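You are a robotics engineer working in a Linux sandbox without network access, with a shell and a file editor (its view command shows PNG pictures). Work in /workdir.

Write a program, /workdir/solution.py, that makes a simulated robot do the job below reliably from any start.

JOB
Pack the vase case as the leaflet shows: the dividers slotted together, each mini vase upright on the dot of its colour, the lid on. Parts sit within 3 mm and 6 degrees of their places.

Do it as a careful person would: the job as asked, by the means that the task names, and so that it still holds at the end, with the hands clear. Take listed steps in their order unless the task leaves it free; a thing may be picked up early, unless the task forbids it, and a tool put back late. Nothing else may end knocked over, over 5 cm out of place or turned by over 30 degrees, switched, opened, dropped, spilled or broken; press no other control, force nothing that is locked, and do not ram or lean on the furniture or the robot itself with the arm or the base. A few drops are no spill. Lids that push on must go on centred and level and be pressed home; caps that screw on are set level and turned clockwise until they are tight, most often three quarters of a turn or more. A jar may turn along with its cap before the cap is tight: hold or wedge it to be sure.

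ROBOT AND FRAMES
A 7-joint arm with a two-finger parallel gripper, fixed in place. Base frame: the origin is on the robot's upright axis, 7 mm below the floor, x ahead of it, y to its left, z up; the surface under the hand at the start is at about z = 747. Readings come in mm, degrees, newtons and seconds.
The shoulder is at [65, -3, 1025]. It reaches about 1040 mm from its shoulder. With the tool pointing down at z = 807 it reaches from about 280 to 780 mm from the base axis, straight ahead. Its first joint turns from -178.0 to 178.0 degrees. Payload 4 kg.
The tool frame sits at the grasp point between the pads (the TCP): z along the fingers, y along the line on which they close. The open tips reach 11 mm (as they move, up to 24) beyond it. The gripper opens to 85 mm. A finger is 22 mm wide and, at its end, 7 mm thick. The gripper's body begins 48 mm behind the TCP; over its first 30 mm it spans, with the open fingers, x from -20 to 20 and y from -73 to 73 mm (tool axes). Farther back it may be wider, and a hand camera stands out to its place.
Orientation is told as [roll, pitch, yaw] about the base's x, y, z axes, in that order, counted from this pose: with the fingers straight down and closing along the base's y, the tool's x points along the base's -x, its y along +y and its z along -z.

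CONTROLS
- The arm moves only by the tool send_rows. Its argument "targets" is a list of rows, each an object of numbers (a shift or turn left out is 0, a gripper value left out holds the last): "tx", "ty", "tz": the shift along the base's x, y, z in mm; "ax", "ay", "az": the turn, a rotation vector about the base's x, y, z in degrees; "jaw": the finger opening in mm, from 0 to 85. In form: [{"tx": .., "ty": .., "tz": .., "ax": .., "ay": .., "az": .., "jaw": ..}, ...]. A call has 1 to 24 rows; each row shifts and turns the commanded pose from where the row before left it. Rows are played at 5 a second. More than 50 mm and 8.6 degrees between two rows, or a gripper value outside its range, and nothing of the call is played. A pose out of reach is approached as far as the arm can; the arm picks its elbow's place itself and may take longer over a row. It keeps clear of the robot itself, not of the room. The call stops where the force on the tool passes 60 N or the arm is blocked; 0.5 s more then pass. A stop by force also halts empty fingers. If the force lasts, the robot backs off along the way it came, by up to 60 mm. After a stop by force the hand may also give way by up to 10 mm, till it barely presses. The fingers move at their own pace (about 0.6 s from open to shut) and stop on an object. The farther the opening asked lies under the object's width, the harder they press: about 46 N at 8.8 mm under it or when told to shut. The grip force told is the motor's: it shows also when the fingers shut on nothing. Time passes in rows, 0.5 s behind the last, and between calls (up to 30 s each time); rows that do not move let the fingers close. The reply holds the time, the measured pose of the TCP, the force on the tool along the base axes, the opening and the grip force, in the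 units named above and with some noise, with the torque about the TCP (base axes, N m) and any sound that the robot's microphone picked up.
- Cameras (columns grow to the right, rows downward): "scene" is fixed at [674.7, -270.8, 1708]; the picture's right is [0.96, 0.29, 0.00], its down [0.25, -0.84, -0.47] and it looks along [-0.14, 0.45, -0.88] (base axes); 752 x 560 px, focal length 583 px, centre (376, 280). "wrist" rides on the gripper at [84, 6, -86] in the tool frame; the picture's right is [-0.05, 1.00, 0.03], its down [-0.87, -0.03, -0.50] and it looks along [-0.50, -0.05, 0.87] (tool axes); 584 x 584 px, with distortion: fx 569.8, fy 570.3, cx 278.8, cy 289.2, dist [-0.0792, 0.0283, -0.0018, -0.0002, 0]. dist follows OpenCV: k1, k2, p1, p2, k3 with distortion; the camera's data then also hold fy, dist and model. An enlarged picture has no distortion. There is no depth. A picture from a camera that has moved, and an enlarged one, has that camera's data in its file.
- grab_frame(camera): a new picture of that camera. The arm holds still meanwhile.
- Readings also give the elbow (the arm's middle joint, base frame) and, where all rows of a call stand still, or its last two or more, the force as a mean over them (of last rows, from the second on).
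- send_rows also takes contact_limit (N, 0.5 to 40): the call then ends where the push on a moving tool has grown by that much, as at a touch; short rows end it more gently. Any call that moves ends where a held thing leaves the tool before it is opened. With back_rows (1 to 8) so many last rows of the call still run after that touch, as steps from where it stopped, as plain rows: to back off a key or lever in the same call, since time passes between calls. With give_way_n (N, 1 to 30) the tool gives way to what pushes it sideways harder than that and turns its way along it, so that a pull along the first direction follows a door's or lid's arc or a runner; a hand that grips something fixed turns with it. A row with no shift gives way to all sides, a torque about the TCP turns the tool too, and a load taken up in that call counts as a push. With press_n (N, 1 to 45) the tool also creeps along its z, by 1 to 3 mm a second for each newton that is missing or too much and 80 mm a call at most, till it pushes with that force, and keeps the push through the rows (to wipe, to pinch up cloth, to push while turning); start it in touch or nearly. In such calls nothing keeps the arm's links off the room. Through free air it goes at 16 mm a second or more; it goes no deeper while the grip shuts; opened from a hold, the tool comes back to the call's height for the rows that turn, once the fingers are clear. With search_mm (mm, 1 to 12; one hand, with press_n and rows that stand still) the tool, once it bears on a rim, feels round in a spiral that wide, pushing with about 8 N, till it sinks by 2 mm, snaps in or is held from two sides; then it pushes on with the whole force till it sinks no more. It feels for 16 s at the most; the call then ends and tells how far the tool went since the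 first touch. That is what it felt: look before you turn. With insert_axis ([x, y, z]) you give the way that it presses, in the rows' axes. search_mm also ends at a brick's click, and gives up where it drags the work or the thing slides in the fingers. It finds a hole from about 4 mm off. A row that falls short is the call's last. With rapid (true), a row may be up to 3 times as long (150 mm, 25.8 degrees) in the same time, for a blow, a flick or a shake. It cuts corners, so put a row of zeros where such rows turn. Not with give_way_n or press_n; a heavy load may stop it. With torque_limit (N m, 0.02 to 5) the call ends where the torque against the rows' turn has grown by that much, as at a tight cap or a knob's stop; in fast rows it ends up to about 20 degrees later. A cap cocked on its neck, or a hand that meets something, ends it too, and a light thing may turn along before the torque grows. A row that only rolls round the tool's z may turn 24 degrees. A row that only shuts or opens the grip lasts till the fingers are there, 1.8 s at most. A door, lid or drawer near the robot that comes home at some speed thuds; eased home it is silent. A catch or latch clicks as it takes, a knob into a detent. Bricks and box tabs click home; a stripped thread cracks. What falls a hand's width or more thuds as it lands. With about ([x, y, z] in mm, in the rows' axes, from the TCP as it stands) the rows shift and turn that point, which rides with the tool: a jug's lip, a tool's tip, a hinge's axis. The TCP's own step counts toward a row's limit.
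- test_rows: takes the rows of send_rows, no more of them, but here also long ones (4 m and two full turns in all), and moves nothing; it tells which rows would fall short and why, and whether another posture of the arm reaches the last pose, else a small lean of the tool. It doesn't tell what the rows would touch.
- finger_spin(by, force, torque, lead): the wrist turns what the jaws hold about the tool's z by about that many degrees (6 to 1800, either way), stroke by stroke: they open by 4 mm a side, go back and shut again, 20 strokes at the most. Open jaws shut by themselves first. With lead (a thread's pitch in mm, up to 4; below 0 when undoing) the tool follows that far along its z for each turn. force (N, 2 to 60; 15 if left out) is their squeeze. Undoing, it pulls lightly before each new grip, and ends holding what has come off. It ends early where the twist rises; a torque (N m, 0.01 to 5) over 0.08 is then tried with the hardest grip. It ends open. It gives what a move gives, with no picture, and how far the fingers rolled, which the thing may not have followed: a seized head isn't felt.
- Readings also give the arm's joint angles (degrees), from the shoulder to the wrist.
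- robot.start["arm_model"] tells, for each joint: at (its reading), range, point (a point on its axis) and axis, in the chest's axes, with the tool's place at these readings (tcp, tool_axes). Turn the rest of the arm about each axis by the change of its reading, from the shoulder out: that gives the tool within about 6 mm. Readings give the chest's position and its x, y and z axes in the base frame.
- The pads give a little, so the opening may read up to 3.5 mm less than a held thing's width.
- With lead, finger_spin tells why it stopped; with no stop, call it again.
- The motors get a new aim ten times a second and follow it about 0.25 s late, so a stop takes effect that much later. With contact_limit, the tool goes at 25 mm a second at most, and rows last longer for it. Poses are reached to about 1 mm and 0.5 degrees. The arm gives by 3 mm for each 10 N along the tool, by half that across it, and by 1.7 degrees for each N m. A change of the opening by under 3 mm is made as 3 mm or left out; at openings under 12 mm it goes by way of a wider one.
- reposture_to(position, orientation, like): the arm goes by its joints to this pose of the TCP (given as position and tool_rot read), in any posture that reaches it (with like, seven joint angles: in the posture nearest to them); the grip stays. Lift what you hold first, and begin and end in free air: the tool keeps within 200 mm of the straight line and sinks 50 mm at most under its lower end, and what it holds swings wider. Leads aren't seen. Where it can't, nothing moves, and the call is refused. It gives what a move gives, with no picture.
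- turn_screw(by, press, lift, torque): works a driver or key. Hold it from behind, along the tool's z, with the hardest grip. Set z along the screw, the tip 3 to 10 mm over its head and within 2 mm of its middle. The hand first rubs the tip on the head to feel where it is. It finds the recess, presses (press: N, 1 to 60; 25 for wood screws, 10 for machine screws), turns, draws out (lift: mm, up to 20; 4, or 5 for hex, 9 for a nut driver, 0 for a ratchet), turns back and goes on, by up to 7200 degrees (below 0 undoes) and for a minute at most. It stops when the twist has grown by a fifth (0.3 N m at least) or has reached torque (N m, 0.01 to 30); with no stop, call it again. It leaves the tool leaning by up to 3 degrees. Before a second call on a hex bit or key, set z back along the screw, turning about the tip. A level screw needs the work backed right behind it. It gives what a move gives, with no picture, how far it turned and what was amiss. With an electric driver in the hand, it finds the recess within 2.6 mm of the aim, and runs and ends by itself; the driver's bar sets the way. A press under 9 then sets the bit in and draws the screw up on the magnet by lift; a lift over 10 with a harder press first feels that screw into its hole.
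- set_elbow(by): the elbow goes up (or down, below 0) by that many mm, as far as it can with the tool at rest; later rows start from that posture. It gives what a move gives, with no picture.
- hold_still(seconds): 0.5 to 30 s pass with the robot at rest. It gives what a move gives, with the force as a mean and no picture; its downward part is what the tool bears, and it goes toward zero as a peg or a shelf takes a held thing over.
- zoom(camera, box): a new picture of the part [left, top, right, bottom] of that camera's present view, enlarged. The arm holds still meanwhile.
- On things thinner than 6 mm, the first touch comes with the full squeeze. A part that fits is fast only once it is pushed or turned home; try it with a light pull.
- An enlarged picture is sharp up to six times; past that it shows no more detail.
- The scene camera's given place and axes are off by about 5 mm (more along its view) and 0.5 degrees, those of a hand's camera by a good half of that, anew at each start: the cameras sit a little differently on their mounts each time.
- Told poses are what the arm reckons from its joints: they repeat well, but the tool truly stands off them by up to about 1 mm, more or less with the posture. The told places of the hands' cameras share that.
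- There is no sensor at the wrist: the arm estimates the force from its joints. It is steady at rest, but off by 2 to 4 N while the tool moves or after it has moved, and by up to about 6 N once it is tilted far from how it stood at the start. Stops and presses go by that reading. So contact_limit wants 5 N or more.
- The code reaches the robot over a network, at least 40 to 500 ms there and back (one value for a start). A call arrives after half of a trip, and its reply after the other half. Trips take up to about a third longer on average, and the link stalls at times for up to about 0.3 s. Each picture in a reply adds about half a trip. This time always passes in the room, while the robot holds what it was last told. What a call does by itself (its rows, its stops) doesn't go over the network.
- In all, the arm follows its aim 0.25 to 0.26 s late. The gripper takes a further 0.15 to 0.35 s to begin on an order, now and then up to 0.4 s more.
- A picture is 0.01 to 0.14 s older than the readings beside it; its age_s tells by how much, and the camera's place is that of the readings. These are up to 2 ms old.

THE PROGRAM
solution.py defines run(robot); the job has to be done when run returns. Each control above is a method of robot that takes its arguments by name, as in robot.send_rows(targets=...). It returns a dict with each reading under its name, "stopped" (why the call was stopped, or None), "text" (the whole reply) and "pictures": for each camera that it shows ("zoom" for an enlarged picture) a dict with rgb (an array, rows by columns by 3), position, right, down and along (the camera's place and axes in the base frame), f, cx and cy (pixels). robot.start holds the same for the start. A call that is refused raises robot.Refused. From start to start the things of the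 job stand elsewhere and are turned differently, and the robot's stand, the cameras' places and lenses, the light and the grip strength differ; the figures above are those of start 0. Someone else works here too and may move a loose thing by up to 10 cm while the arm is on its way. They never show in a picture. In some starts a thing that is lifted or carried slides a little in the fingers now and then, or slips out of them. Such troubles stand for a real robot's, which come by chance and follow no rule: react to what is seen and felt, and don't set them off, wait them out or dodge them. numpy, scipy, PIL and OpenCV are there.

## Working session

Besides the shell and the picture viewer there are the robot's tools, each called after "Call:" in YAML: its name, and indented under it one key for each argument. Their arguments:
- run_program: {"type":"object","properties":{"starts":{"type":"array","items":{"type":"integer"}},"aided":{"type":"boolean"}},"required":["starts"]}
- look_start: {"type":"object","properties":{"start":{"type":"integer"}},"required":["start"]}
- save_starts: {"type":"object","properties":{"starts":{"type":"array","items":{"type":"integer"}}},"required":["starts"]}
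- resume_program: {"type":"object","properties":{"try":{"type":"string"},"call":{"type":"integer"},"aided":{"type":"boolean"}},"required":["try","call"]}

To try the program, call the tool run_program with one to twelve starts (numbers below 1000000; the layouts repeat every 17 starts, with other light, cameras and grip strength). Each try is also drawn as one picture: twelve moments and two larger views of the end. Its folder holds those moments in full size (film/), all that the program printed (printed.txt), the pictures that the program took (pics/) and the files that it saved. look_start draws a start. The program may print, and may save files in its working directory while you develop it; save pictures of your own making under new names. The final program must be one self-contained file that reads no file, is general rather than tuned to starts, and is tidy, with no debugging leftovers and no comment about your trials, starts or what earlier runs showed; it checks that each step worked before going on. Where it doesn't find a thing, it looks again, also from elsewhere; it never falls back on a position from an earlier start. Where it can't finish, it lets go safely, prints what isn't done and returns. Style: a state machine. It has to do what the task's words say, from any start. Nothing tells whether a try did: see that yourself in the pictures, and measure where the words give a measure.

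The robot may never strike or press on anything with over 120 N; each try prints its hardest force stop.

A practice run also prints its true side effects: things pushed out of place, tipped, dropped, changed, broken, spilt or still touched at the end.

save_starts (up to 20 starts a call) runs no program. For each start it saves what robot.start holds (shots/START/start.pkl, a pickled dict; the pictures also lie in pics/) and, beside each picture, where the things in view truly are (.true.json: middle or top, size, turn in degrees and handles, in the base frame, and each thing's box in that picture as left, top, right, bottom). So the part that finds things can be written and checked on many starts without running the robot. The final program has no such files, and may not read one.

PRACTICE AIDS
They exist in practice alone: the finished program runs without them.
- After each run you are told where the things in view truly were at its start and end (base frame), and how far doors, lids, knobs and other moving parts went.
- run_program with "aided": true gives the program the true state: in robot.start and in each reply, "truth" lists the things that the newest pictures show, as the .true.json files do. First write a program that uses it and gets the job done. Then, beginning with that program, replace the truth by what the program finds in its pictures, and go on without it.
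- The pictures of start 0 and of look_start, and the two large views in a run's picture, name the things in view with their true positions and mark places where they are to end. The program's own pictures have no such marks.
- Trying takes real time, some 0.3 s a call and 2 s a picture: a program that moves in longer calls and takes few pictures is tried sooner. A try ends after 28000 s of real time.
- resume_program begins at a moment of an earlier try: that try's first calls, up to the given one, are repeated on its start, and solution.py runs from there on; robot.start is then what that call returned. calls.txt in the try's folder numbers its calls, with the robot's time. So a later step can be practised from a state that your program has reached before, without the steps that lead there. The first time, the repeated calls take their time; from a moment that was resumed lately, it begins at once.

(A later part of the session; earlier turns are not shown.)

```bash
cd /workdir; cat dev/build.sh; cat dev/debug.py; cat dev/summ.py; cat dev/tr.sh dev/seg.sh dev/ed.py; cat dev/x2.py; ls; ls -d */ | head; ls tries 2>/dev/null | tail -8
```

```text
#!/bin/bash
# dev/build.sh [final]
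cd /workdir; cat src/*.py > solution.py; [ "$1" = final ] || cat dev/debug.py >> solution.py; python -c "import ast;ast.parse(open('solution.py').read())"


# ================= dev only =================
import pickle, time, traceback, sys, io
np.set_printoptions(suppress=True, precision=2, linewidth=200)
LOG = open("log.txt", "w")
def log(*a):
    print(*a, file=LOG); LOG.flush()
_print = print
def print(*a, **k):
    if "file" in k or not str(a[0]).split(":")[0].isupper(): _print(*[str(x)[:400] for x in a], **k)
class Spy:
    def __init__(s, robot):
        s.robot, s.start, s.Refused, s.calls, s.truth, s.npic = robot, robot.start, robot.Refused, [], None, 0
    def __getattr__(s, name):
        def call(**k):
            try: r = getattr(s.robot, name)(**k)
            except s.Refused as e:
                s.calls.append((name, k, str(e))); log("   REFUSED", name, e); raise
            if r.get("pictures"): s.npic += 1; s.truth = r.get("truth")
            q = dict(r); q["pictures"] = {c: {a: b for a, b in p.items() if a != "rgb"} for c, p in (r.get("pictures") or {}).items()}
            s.calls.append((name, k, q))
            if name in ("grab_frame", "zoom"): log(f"   #{len(s.calls)} pic {s.npic}")
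            else: log(f"   #{len(s.calls)} {name} n={len(k.get('targets', []))} lim={k.get('contact_limit')} t={r.get('t')} p={r.get('position')} r={r.get('tool_rot')} F={r.get('contact_force')} w={r.get('gripper_width')} {r.get('finger_force')}N", r["stopped"] or "", r.get("heard") or "")
            return r
        return call
def truth_of(spy, part):
    T = collections.defaultdict(list)
    for t in spy.truth or []: T[t["name"]].append(t)
    key = {"case": "vase case", "lid": "lid"}.get(part.name, " ".join(part.name.split()[-2:-1]))
    ts = [t for k, tt in T.items() for t in tt if key in k and "board" not in k and (part.name != "case" or k == "vase case")]
    return min(ts, key=lambda t: norm(part.shape.centre(part.pose) - t["centre"])) if ts and part.pose is not None else None
def versus(spy, part):
    t = truth_of(spy, part)
    if not t: return ""
    n = 360 / len(part.shape.symmetries)
    return f"ERR {part.shape.centre(part.pose) - t['centre']} yaw {(heading(part.pose[:, 0]) - t['yaw'] + n / 2) % n - n / 2:.1f} lean {lean_of(part.pose):.1f}/{t['tilt']}"
_fit, _cal, FITS, LAST = fit, calibrate, [], [0, 0]
def fit(view, shape, guess, *a, **k):
    s = _fit(view, shape, guess, *a, **k); who = sys._getframe(1).f_code.co_name
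    LAST[0] = max(LAST[0], s.support)
    if who not in ("<genexpr>", "recognise", "<listcomp>"):
        d = inverse(guess) @ s.pose
        W = PACKER.world; name = next((p.name for p in W.parts if p.shape is shape), "case")
        FITS.append(dict(n=len(PACKER.robot.calls), who=who, name=name, guess=guess, pose=s.pose, sup=s.support, shown=s.shown))
        log(f"      fit {who} {shape.groups[0].paint} sup {s.support:.2f} shown {s.shown:.2f} n {len(s.match.points)} d {place_of(d)} {turn_of(d)}")
    return s
def calibrate(*a):
    r = _cal(*a); log("CAL", place_of(r[0]), turn_of(r[0]), place_of(r[1]), round(lean_of(r[1]), 2), r[2:]); return r
def run(robot):
    spy = Spy(robot); P = Packer(spy); t0 = time.process_time(); globals()["PACKER"] = P
    def wrapstate(name):
        f = getattr(P, name)
        def g():
            log(f"{name.upper()} {P.part.name if P.part else ''} cpu {time.process_time() - t0:.0f}")
            try: return f()
            except Trouble as e:
                log(f"  TROUBLE #{len(spy.calls)} {name}:", str(e)[:90]); raise
            finally:
                if name in ("find", "carry", "check") and P.part.pose is not None: log("  =", P.part.name, place_of(P.part.pose), versus(spy, P.part))
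                if name in ("calibrate", "carry", "check") and P.world.case.pose is not None: log("  = case", place_of(P.world.case.pose), versus(spy, P.world.case))
                if name == "grasp" and P.plan and P.plan is not LAST[1]: LAST[1] = P.plan; log("  plan", place_of(P.plan.grasp.tool), f"pitch {angle_between(P.plan.grasp.tool[:3, 2], -Z):.0f}", f"w {P.plan.grasp.width:.1f} bank {P.plan.grasp.bank}", P.plan.final, place_of(P.plan.goal))
                if name == "seat": d = inverse(P.plan.goal) @ P.arm.pose @ P.in_hand; log("  seated", place_of(d), turn_of(d))
        setattr(P, name, g)
    wl, sr = P.watch_load, P.world.sits_right
    def watch_load(view):
        before = P.in_hand; wl(view); part = P.part; t = truth_of(spy, part); tool = P.arm.pose
        m = Match(view, part.shape, part.pose, 1, []) if 0 else None
        nominal = part.shape.centre(inverse(P.plan.grasp.tool)); d = P.in_hand @ P.plan.grasp.tool
        FITS.append(dict(n=len(spy.calls), who="load", name=part.name, guess=tool @ before, pose=part.pose, sup=LAST[0], shown=0))
        log("      load", part.name.split()[0], "est", part.shape.centre(P.in_hand) - nominal, turn_of(d), f"sup {LAST[0]:.2f}", *(("true", apply(inverse(tool), t["centre"]) - nominal, t["tilt"], f"/{lean_of(part.pose):.1f}") if t else ()), "KEPT" if before is P.in_hand else "")
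    def sits_right(view, part):
        LAST[0] = 0; r = sr(view, part); FITS.append(dict(n=len(spy.calls), who="sits", name=part.name, guess=part.pose, pose=part.pose, sup=LAST[0], shown=r))
        d = inverse(part.shape.twin_near(P.world.seat_of(part), part.pose)) @ part.pose; log("      sits", part.name.split()[0], r, f"{LAST[0]:.2f}", place_of(d).round(1), turn_of(d).round(1)); return r
    P.watch_load = lambda view: (LAST.__setitem__(0, 0), watch_load(view)); P.world.sits_right = sits_right
    for cls in (Part,):
        def refit(part, view, world, fo=cls.__dict__["refit"]):
            g = part.pose; s = fo(part, view, world); d = inverse(g) @ s.pose; who = sys._getframe(1).f_code.co_name
            if who == "refit": return s
            FITS.append(dict(n=len(spy.calls), who="follow", name=part.name, guess=g, pose=s.pose, sup=s.support, shown=s.shown))
            if who != "review" or s.support < part.needed: log(f"      {who} {part.name.split()[0]} sup {s.support:.2f} shown {s.shown:.2f} d {place_of(d).round(1)} {turn_of(d).round(1)}")
            return s
        cls.refit = refit
    dis = P.world.discover_in_space
    def discover_in_space(views, part, near):
        LAST[0] = 0; r = dis(views, part, near); log("      study", part.name, r, f"{LAST[0]:.2f}"); return r
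    P.world.discover_in_space = discover_in_space
    def slide(part, *a, f=Divider.slide):
        r = f(part, *a); log(f"      gauge {r:.1f} {a[-1]}"); return r
    Divider.slide = slide
    for st in State:
        if st is not State.DONE: wrapstate(st.name.lower())
    try: P.run()
    except Exception: log(traceback.format_exc()); print(traceback.format_exc()[-400:])
    finally:
        st = dict(robot.start); st["pictures"] = {c: {a: b for a, b in p.items() if a != "rgb"} for c, p in st["pictures"].items()}
        pickle.dump((st, spy.calls), open("calls.pkl", "wb")); pickle.dump(FITS, open("fits.pkl", "wb"))
"""summ.py run-number: verdict from the last truth (aided) + troubles"""
import sys,glob,re,pickle,numpy as np,itertools
for d in sorted(glob.glob(f'/workdir/runs/{sys.argv[1]}_start*'),key=lambda d:int(d.split('start')[-1])):
    log=open(d+'/log.txt').read(); tr=re.findall(r'TROUBLE (#\d+) (\w+): (.*)',log)
    def short(m): return re.sub(r'the arm did not arrive: (stopped in row \d+: )?','',m).replace('the ','').replace(' vase','').replace(' divider','')[:44]
    out=[f"{g[0][0]} {k[0]}:{k[1]}"+(f" x{len(g)}" if len(g)>1 else '') for k,g in ((k,list(g)) for k,g in itertools.groupby(tr,key=lambda t:(t[1],short(t[2]))))]
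    sl=[]
    for m in re.finditer(r'#(\d+) pic \d+\n\s+load (\w+) est \[(.*?)\] \[(.*?)\] sup (\S+)(?: true \[(.*?)\] (\d+) /(\S+))?',log):
        e=np.array(m[3].split(),float); t=np.array(m[6].split(),float) if m[6] else e
        if np.abs(t).max()>2.5 or np.abs(t-e).max()>2.2 or (m[7] and abs(float(m[7])-float(m[8]))>2.5): sl.append(f"#{m[1]} {m[2]} e{e.round().astype(int)} t{t.round().astype(int)} {m[7] or ''}/{m[8] or ''}")
    print(d.split('/')[-1],'lid' if 'CHOOSE lid' in log else 'NOT DONE','CRASH' if 'Traceback' in log else '','heard:'+','.join(re.findall(r"N .*\['(\w+)",log)) if "['" in log else '','; '.join(out[:7]))
    if sl: print('      slides:','; '.join(sl[:4]),len(sl))
#!/bin/bash
# tr.sh run [from] [n]
sed -n "/^   #${2:-1} /,\$p" /workdir/runs/$1/log.txt | awk '/^[A-Z]+ /{st=$1} /TROUBLE|^      study.*False|^  plan/{print} /^  = / && st=="FIND"{print}' | sed 's/  */ /g; s/\[ /[/g; s/ \]/]/g; s/the //g; s/ divider//; s/ short//; s/TROUBLE //; s/\([0-9]\)\.[0-9]*/\1/g; s/arm did not arrive: //' | cut -c1-95 | head -${3:-40}
#!/bin/bash
# seg.sh run from to
sed -n "/^   #$2 /,/^   #$3 /p" /workdir/runs/$1/log.txt | grep -v "fit settled" | sed 's/  */ /g; s/send_rows //; s/lim=None //; s/ t=[0-9.]*//; s/, / /g; s/stopped in row/STOP/; s/the force on the tool changed.*/force/' | cut -c1-${4:-150}
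def sub(f,a,b,n=1):
    import glob; f=glob.glob(f'/workdir/src/{f}_*.py')[0] if len(f)==1 else f
    s=open(f).read(); assert a in s,(f,a); open(f,'w').write(s.replace(a,b,n))
def cut(f,a,b,new):
    import glob; f=glob.glob(f'/workdir/src/{f}_*.py')[0] if len(f)==1 else f
    s=open(f).read(); i=s.index(a); j=s.index(b,i+1) if b else len(s); open(f,'w').write(s[:i]+new+s[j:])

class Packer(Packer):
    def carry(self):
        part,arm,W=self.part,self.arm,self.world
        if not hasattr(self,'rng'): self.rng=np.random.default_rng(int(abs(W.case.pose[0,3])*1000)); self.had=set()
        rng=self.rng; first=part not in self.had; self.had.add(part)
        if not first or rng.random()>{Divider:.7,Vase:.4,Lid:1}[type(part)]: return super().carry()
        pts=np.vstack([hand_points(round(arm.jaw)),apply(self.in_hand,part.shape.skin)])
        way=self.planner.route(shift(Z*part.hover)@self.goal(),pts); line=arm.line(way[0],way[2],5)
        s=1-rng.random()**1.6; tool=line[min(int(s*len(line)),len(line)-1)]@turn(rng.normal(0,2,3))
        if isinstance(part,Divider) and rng.random()<.6: tool=shift(Z*5)@tool@turn(X*rng.choice([-12,12]))
        arm.move(way[0],way[1],tool,stride=25); jaw=arm.jaw; arm.set_jaw(jaw+22); arm.set_jaw(jaw)
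        log('DROP',part.name,len(self.robot.calls),place_of(arm.pose@self.in_hand))
        raise Trouble(f"DROP {part.name} {s:.2f}")
dev
pics
runs
shots
solution.py
src
start0
v
dev/
pics/
runs/
shots/
src/
start0/
v/
```

```bash
cd /workdir; dev/build.sh; tail -3 solution.py | cut -c1-120; ls runs | tail -8; ls runs/021_start13; df -h /workdir | tail -1
```

```text
    finally:
        st = dict(robot.start); st["pictures"] = {c: {a: b for a, b in p.items() if a != "rgb"} for c, p in st["pictures
        pickle.dump((st, spy.calls), open("calls.pkl", "wb")); pickle.dump(FITS, open("fits.pkl", "wb"))
020_start111
020_start113
021_start104
021_start107
021_start109
021_start114
021_start13
021_start8
calls.pkl
calls.txt
film
film.png
fits.pkl
log.txt
pics
printed.txt
solution.py
/dev/vda        252G  3.4G   78G   5% /
```

Call:
run_program:
  starts: [13,8,121,133,129,131]
  aided: true

```text
start 13: the program ran to its end; ended at 524 s after 214 calls; force stops 0; side effects: none; picture: runs/022_start13/film.png
truly, at the start (base frame, mm): vase case middle [329.0, 328.0, 774.0], turned 84.0 degrees; long divider middle [446.0, 484.0, 772.0], turned 141.0 degrees; short divider middle [280.0, 604.0, 772.0], turned 140.0 degrees; short divider middle [294.0, 633.0, 772.0], turned 158.0 degrees; red mini vase middle [670.0, 376.0, 785.0], turned 111.0 degrees; orange mini vase middle [246.0, 454.0, 785.0], turned 139.0 degrees; yellow mini vase middle [532.0, 257.0, 785.0], turned -7.0 degrees; green mini vase middle [664.0, 104.0, 785.0], turned -40.0 degrees; blue mini vase middle [569.0, 84.0, 785.0], turned 87.0 degrees; purple mini vase middle [644.0, 204.0, 785.0], turned -117.0 degrees; clear case lid middle [128.0, 504.0, 789.0], turned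 65.0 degrees; blue project board middle [404.0, 419.0, 757.0], turned -40.0 degrees
truly, at the end (base frame, mm): vase case middle [329.0, 329.0, 774.0], turned 84.0 degrees; long divider middle [329.0, 328.0, 778.0], turned 84.0 degrees; short divider middle [268.0, 594.0, 764.0], turned 140.0 degrees; short divider middle [332.0, 354.0, 778.0], turned 174.0 degrees; red mini vase middle [670.0, 376.0, 785.0], turned 111.0 degrees; orange mini vase middle [246.0, 454.0, 785.0], turned 139.0 degrees; yellow mini vase middle [532.0, 257.0, 785.0], turned -7.0 degrees; green mini vase middle [664.0, 104.0, 785.0], turned -40.0 degrees; blue mini vase middle [569.0, 84.0, 785.0], turned 87.0 degrees; purple mini vase middle [644.0, 204.0, 785.0], turned -117.0 degrees; clear case lid middle [128.0, 504.0, 789.0], turned 65.0 degrees; blue project board middle [404.0, 419.0, 757.0], turned -40.0 degrees; vase case leaflet middle [531.0, 699.0, 881.0], turned -44.0 degrees
Not done: second short divider, yellow vase, orange vase, red vase, purple vase, blue vase, green vase, lid

start 8: the program ran to its end; ended at 739 s after 386 calls; force stops 0; side effects: none; picture: runs/022_start8/film.png
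truly, at the start (base frame, mm): vase case middle [464.0, 265.0, 766.0], turned -64.0 degrees; long divider middle [582.0, 364.0, 764.0], turned 132.0 degrees; short divider middle [421.0, 495.0, 764.0], turned 132.0 degrees; short divider middle [442.0, 532.0, 764.0], turned 130.0 degrees; red mini vase middle [793.0, 62.0, 776.0], turned -48.0 degrees; orange mini vase middle [713.0, 272.0, 776.0], turned 161.0 degrees; yellow mini vase middle [630.0, 239.0, 776.0], turned 114.0 degrees; green mini vase middle [765.0, -69.0, 762.0], turned -149.0 degrees; blue mini vase middle [549.0, -8.0, 771.0], turned 4.0 degrees; purple mini vase middle [511.0, 111.0, 776.0], turned 94.0 degrees; clear case lid middle [306.0, 467.0, 780.0], turned -81.0 degrees
truly, at the end (base frame, mm): vase case middle [445.0, 235.0, 766.0], turned -49.0 degrees; long divider middle [444.0, 234.0, 782.0], turned -50.0 degrees; short divider middle [459.0, 216.0, 785.0], turned 29.0 degrees; short divider middle [429.0, 252.0, 777.0], turned 55.0 degrees; orange mini vase middle [512.0, 295.0, 770.0], turned 135.0 degrees; yellow mini vase middle [494.0, 209.0, 782.0], turned -132.0 degrees; green mini vase middle [765.0, -69.0, 762.0], turned -149.0 degrees; blue mini vase middle [549.0, -8.0, 771.0], turned 4.0 degrees; purple mini vase middle [511.0, 111.0, 776.0], turned 94.0 degrees; clear case lid middle [306.0, 467.0, 780.0], turned -81.0 degrees; blue project board middle [513.0, 302.0, 749.0], turned -48.0 degrees; vase case leaflet middle [792.0, 476.0, 874.0], turned -47.0 degrees
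Not done: orange vase, red vase, purple vase, blue vase, green vase, lid

start 121: the program ran to its end; ended at 903 s after 385 calls; force stops 0; side effects: none; picture: runs/022_start121/film.png
truly, at the start (base frame, mm): vase case middle [436.0, 296.0, 770.0], turned -132.0 degrees; long divider middle [519.0, 372.0, 768.0], turned 132.0 degrees; short divider middle [359.0, 503.0, 768.0], turned 132.0 degrees; short divider middle [385.0, 515.0, 768.0], turned 137.0 degrees; red mini vase middle [768.0, 19.0, 766.0], turned -120.0 degrees; orange mini vase middle [625.0, -93.0, 772.0], turned -51.0 degrees; yellow mini vase middle [736.0, 128.0, 780.0], turned -62.0 degrees; green mini vase middle [543.0, -66.0, 775.0], turned -4.0 degrees; blue mini vase middle [369.0, 175.0, 780.0], turned -72.0 degrees; purple mini vase middle [622.0, 156.0, 780.0], turned -34.0 degrees; clear case lid middle [231.0, 479.0, 784.0], turned -23.0 degrees; blue project board middle [450.0, 310.0, 753.0], turned -48.0 degrees; vase case leaflet middle [674.0, 520.0, 878.0], turned -46.0 degrees
truly, at the end (base frame, mm): vase case middle [436.0, 297.0, 770.0], turned -132.0 degrees; long divider middle [436.0, 297.0, 773.0], turned -132.0 degrees; short divider middle [419.0, 279.0, 773.0], turned 137.0 degrees; short divider middle [452.0, 315.0, 773.0], turned -43.0 degrees; red mini vase middle [485.0, 316.0, 785.0], turned 47.0 degrees; orange mini vase middle [453.0, 280.0, 785.0], turned -42.0 degrees; yellow mini vase middle [420.0, 244.0, 785.0], turned -43.0 degrees; green mini vase middle [450.0, 348.0, 785.0], turned 47.0 degrees; blue mini vase middle [417.0, 313.0, 785.0], turned -135.0 degrees; purple mini vase middle [385.0, 278.0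, 785.0], turned -132.0 degrees; clear case lid middle [435.0, 296.0, 806.0], turned -132.0 degrees; blue project board middle [450.0, 310.0, 753.0], turned -48.0 degrees; vase case leaflet middle [674.0, 520.0, 878.0], turned -46.0 degrees

start 133: the program ran to its end; ended at 621 s after 325 calls; force stops 0; side effects: none; picture: runs/022_start133/film.png
truly, at the start (base frame, mm): vase case middle [459.0, 243.0, 770.0], turned -51.0 degrees; long divider middle [590.0, 320.0, 769.0], turned 132.0 degrees; short divider middle [443.0, 459.0, 769.0], turned 133.0 degrees; short divider middle [442.0, 497.0, 769.0], turned 138.0 degrees; red mini vase middle [685.0, 47.0, 781.0], turned -12.0 degrees; orange mini vase middle [521.0, -30.0, 776.0], turned -78.0 degrees; yellow mini vase middle [781.0, 58.0, 781.0], turned -47.0 degrees; green mini vase middle [440.0, 101.0, 781.0], turned 173.0 degrees; blue mini vase middle [551.0, 83.0, 781.0], turned 40.0 degrees; purple mini vase middle [755.0, -109.0, 777.0], turned 160.0 degrees; clear case lid middle [237.0, 453.0, 785.0], turned -146.0 degrees; blue project board middle [517.0, 256.0, 753.0], turned -48.0 degrees
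truly, at the end (base frame, mm): vase case middle [460.0, 242.0, 770.0], turned -52.0 degrees; long divider middle [460.0, 243.0, 774.0], turned 128.0 degrees; short divider middle [476.0, 223.0, 774.0], turned 38.0 degrees; short divider middle [445.0, 262.0, 774.0], turned -142.0 degrees; red mini vase middle [448.0, 298.0, 787.0], turned -52.0 degrees; orange mini vase middle [480.0, 258.0, 787.0], turned 38.0 degrees; yellow mini vase middle [511.0, 218.0, 787.0], turned -52.0 degrees; green mini vase middle [409.0, 266.0, 787.0], turned 128.0 degrees; blue mini vase middle [441.0, 225.0, 787.0], turned 42.0 degrees; purple mini vase middle [471.0, 186.0, 787.0], turned -144.0 degrees; clear case lid middle [460.0, 242.0, 809.0], turned 128.0 degrees; blue project board middle [517.0, 256.0, 753.0], turned -48.0 degrees; vase case leaflet middle [694.0, 488.0, 878.0], turned -46.0 degrees

start 129: the program ran to its end; ended at 561 s after 271 calls; force stops 0; side effects: none; picture: runs/022_start129/film.png
truly, at the start (base frame, mm): vase case middle [446.0, 221.0, 764.0], turned -74.0 degrees; long divider middle [621.0, 342.0, 762.0], turned 132.0 degrees; short divider middle [460.0, 465.0, 762.0], turned 137.0 degrees; short divider middle [473.0, 513.0, 762.0], turned 131.0 degrees; red mini vase middle [673.0, 180.0, 774.0], turned -14.0 degrees; orange mini vase middle [626.0, -10.0, 770.0], turned -87.0 degrees; yellow mini vase middle [886.0, 93.0, 774.0], turned -19.0 degrees; green mini vase middle [568.0, 80.0, 774.0], turned -19.0 degrees; blue mini vase middle [705.0, 1.0, 774.0], turned 129.0 degrees; purple mini vase middle [760.0, 165.0, 774.0], turned -137.0 degrees; clear case lid middle [255.0, 423.0, 778.0], turned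 75.0 degrees; blue project board middle [570.0, 280.0, 747.0], turned -43.0 degrees
truly, at the end (base frame, mm): vase case middle [446.0, 222.0, 764.0], turned -73.0 degrees; long divider middle [446.0, 221.0, 768.0], turned -73.0 degrees; short divider middle [439.0, 245.0, 768.0], turned 17.0 degrees; short divider middle [453.0, 198.0, 768.0], turned 16.0 degrees; red mini vase middle [456.0, 275.0, 780.0], turned 16.0 degrees; orange mini vase middle [469.0, 229.0, 780.0], turned -73.0 degrees; yellow mini vase middle [484.0, 181.0, 780.0], turned 107.0 degrees; green mini vase middle [409.0, 261.0, 780.0], turned 16.0 degrees; blue mini vase middle [424.0, 214.0, 780.0], turned -163.0 degrees; purple mini vase middle [435.0, 167.0, 780.0], turned -163.0 degrees; clear case lid middle [446.0, 222.0, 801.0], turned 107.0 degrees; blue project board middle [570.0, 280.0, 747.0], turned -43.0 degrees; vase case leaflet middle [786.0, 501.0, 872.0], turned -49.0 degrees

start 131: the program ran to its end; ended at 876 s after 333 calls; force stops 0; side effects: none; picture: runs/022_start131/film.png
truly, at the start (base frame, mm): vase case middle [489.0, 387.0, 763.0], turned 49.0 degrees; long divider middle [615.0, 433.0, 761.0], turned 138.0 degrees; short divider middle [470.0, 549.0, 761.0], turned 140.0 degrees; short divider middle [494.0, 563.0, 761.0], turned 126.0 degrees; red mini vase middle [640.0, 108.0, 774.0], turned -79.0 degrees; orange mini vase middle [880.0, 124.0, 774.0], turned 79.0 degrees; yellow mini vase middle [825.0, 155.0, 774.0], turned 31.0 degrees; green mini vase middle [702.0, 320.0, 774.0], turned 57.0 degrees; blue mini vase middle [605.0, 261.0, 774.0], turned 4.0 degrees; purple mini vase middle [732.0, 67.0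, 774.0], turned -109.0 degrees; clear case lid middle [279.0, 506.0, 778.0], turned 16.0 degrees; blue project board middle [549.0, 345.0, 746.0], turned -48.0 degrees
truly, at the end (base frame, mm): vase case middle [489.0, 388.0, 763.0], turned 49.0 degrees; long divider middle [489.0, 388.0, 767.0], turned -131.0 degrees; short divider middle [481.0, 562.0, 748.0], turned 140.0 degrees; short divider middle [506.0, 407.0, 767.0], turned 139.0 degrees; red mini vase middle [640.0, 108.0, 774.0], turned -79.0 degrees; orange mini vase middle [880.0, 124.0, 774.0], turned 79.0 degrees; yellow mini vase middle [825.0, 155.0, 774.0], turned 31.0 degrees; green mini vase middle [702.0, 320.0, 774.0], turned 57.0 degrees; blue mini vase middle [605.0, 261.0, 774.0], turned 4.0 degrees; purple mini vase middle [732.0, 67.0, 774.0], turned -109.0 degrees; clear case lid middle [279.0, 506.0, 778.0], turned 16.0 degrees; blue project board middle [549.0, 345.0, 746.0], turned -48.0 degrees; vase case leaflet middle [769.0, 588.0, 871.0], turned -45.0 degrees
Not done: second short divider, yellow vase, orange vase, red vase, purple vase, blue vase, green vase, lid
```

```bash
cd /workdir; python dev/summ.py 022; for s in 13 131 8; do echo == $s; dev/tr.sh 022_start$s 1 36; done
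```

```text
022_start8 NOT DONE   #202 check:orange does not sit right; #261 seat:orange does not line up with its place; #271 seat:orange does not go down x5; #333 seat:orange does not line up with its place x3
      slides: #38 long e[0 0 0] t[ 3  1 -1] 0/0.3; #40 long e[2 0 0] t[3 0 0] 0/0.3; #43 long e[2 0 0] t[3 0 0] 0/0.3; #187 orange e[ 2  0 -3] t[ 0 -1  0] 0/0.2 20
022_start13 NOT DONE   #79 carry:held thing left tool; commanded pose; #91 grasp:hand has no room to move second short x9
022_start121 lid   #79 carry:held thing left tool; commanded pose x2; #292 grasp:purple is no longer where it was
022_start129 lid   
      slides: #193 purple e[ 2  0 -3] t[-1 -1  0] 0/0.8; #196 purple e[ 1 -1 -2] t[-1  0  0] 1/0.6; #239 green e[ 3  0 -2] t[1 0 0] 0/0.4 3
022_start131 NOT DONE   #54 grasp:fingers met something on their way to first ; #112 find:second short is not to be seen; #134 grasp:held thing left tool; commanded pose; #161 grasp:fingers met something on their way to second; #220 find:second short is not clear to see; #258 grasp:fingers missed second short; #274 grasp:fingers met something on their way to second x4
      slides: #182 second e[0 0 0] t[ 51 281  80] 90/90.0; #185 second e[0 0 0] t[ 50 281  44] 90/90.0 2
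022_start133 lid   #87 seat:second short does not go down; #203 seat:case is no longer where it was x6
      slides: #80 second e[0 0 0] t[-1  0  3] 5/0.1; #82 second e[-1  0  0] t[-1  0  3] 5/0.1; #91 second e[-1  0  0] t[-1 -1  3] 4/0.2; #93 second e[-1  0  0] t[-2  0  3] 4/0.2 7
== 13
 = long [446 483 757] ERR [0 -0 -0] yaw -0 lean 0/0
 plan [-12 0 38] pitch 0 w 2 bank 0 True [329 327 763]
 = first [294 632 757] ERR [0 -0 -0] yaw -0 lean 0/0
 plan [25 -0 38] pitch 0 w 2 bank 0 True [331 353 763]
 = second [279 603 757] ERR [-0 -0 -0] yaw 1 lean 0/0
 plan [-25 0 38] pitch 0 w 2 bank 0 True [327 303 763]
 #79 carry: stopped in row 4: held thing left tool; commanded pose
 = second [276 603 770] ERR [0 -0 -0] yaw 0 lean 114/111
 #91 grasp: hand has no room to move second
 = second [276 603 769] ERR [0 -0 -0] yaw 0 lean 114/111
 #111 grasp: hand has no room to move second
 = second [276 603 770] ERR [0 -0 0] yaw 0 lean 114/111
 #123 grasp: hand has no room to move second
 = second [276 603 770] ERR [0 -0 0] yaw 0 lean 115/111
 #135 grasp: hand has no room to move second
 = second [276 603 770] ERR [0 -0 -0] yaw 0 lean 114/111
 #155 grasp: hand has no room to move second
 = second [276 603 770] ERR [0 -0 0] yaw 0 lean 114/111
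 #167 grasp: hand has no room to move second
 = second [276 603 770] ERR [0 -0 0] yaw 0 lean 114/111
 #179 grasp: hand has no room to move second
 = second [276 603 770] ERR [0 -0 0] yaw 0 lean 115/111
 #199 grasp: hand has no room to move second
 = second [276 603 770] ERR [0 -0 0] yaw 0 lean 115/111
 #211 grasp: hand has no room to move second
== 131
 = long [615 432 746] ERR [0 -0 0] yaw -0 lean 0/0
 plan [-12 0 38] pitch 0 w 2 bank 0 True [488 387 752]
 = first [494 563 746] ERR [0 0 0] yaw -0 lean 0/0
 #54 grasp: fingers met something on their way to first
 plan [-25 0 38] pitch 0 w 2 bank 0 True [504 406 752]
 = first [494 563 746] ERR [0 0 0] yaw -0 lean 0/0
 plan [25 -0 38] pitch 0 w 2 bank 0 True [504 406 752]
 #112 find: second is not to be seen
 = second [471 548 746] ERR [-8 -12 13] yaw 1 lean 0/90
 = second [470 550 747] ERR [0 -0 -0] yaw 0 lean 90/90
 #134 grasp: stopped in row 4: held thing left tool; commanded pose
 plan [38 -23 14] pitch 90 w 28 bank 0 False [211 531 792]
 = second [471 551 747] ERR [0 0 -0] yaw -0 lean 90/90
 #161 grasp: fingers met something on their way to second
 plan [-38 23 14] pitch 90 w 28 bank 0 False [211 531 792]
 = second [471 551 747] ERR [-0 0 -0] yaw -0 lean 90/90
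 plan [-12 23 14] pitch 90 w 28 bank 0 False [211 531 792]
 study second False 0
 #220 find: second is not clear to see
 = second [469 532 746] ERR [-11 -29 13] yaw -7 lean 0/90
 study second False 0
 = second [471 551 747] ERR [-0 0 -0] yaw -0 lean 90/90
 #258 grasp: fingers missed second
 plan [38 -23 14] pitch 90 w 28 bank 0 False [211 531 792]
 = second [471 551 747] ERR [-0 0 -0] yaw -0 lean 90/90
 #274 grasp: fingers met something on their way to second
 plan [-12 23 14] pitch 90 w 28 bank 0 False [211 531 792]
 = second [471 551 747] ERR [-0 0 -0] yaw -0 lean 90/90
 #290 grasp: fingers met something on their way to second
 plan [12 23 14] pitch 90 w 28 bank 0 False [211 531 792]
 = second [471 551 747] ERR [-0 0 -0] yaw -0 lean 90/90
 #314 grasp: fingers met something on their way to second
 plan [38 23 14] pitch 90 w 28 bank 0 False [211 531 792]
 = second [471 551 747] ERR [-0 0 -0] yaw -0 lean 90/90
 #330 grasp: fingers met something on their way to second
 plan [-38 23 14] pitch 90 w 28 bank 0 False [211 531 792]
== 8
 = long [582 363 749] ERR [0 -0 -0] yaw -0 lean 0/0
 plan [-12 0 37] pitch 0 w 2 bank 0 True [464 264 755]
 = first [421 494 749] ERR [0 -0 -0] yaw -0 lean 0/0
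 plan [25 -0 37] pitch 0 w 2 bank 0 True [474 242 755]
 = second [442 530 749] ERR [0 -1 -0] yaw -0 lean 0/0
 plan [25 -0 37] pitch 0 w 2 bank 0 True [453 286 755]
 = yellow vase [630 237 749] ERR [0 -1 -0] yaw 0 lean 0/0
 plan [0 0 53] pitch 0 w 41 bank 0 True [507 232 755]
 = orange vase [712 270 749] ERR [-0 -1 -0] yaw -0 lean 0/0
 plan [0 0 53] pitch 0 w 41 bank 0 True [486 275 755]
 #202 check: orange vase does not sit right
 = orange vase [485 272 755] ERR [-0 -0 -0] yaw 0 lean 0/0
 plan [0 0 53] pitch 0 w 41 bank 0 True [486 275 755]
 #261 seat: orange vase does not line up with its place
 #271 seat: orange vase does not go down
 #281 seat: orange vase does not go down
 #291 seat: orange vase does not go down
 #301 seat: orange vase does not go down
 #311 seat: orange vase does not go down
 #333 seat: orange vase does not line up with its place
 #356 seat: orange vase does not line up with its place
 #376 seat: orange vase does not line up with its place
```

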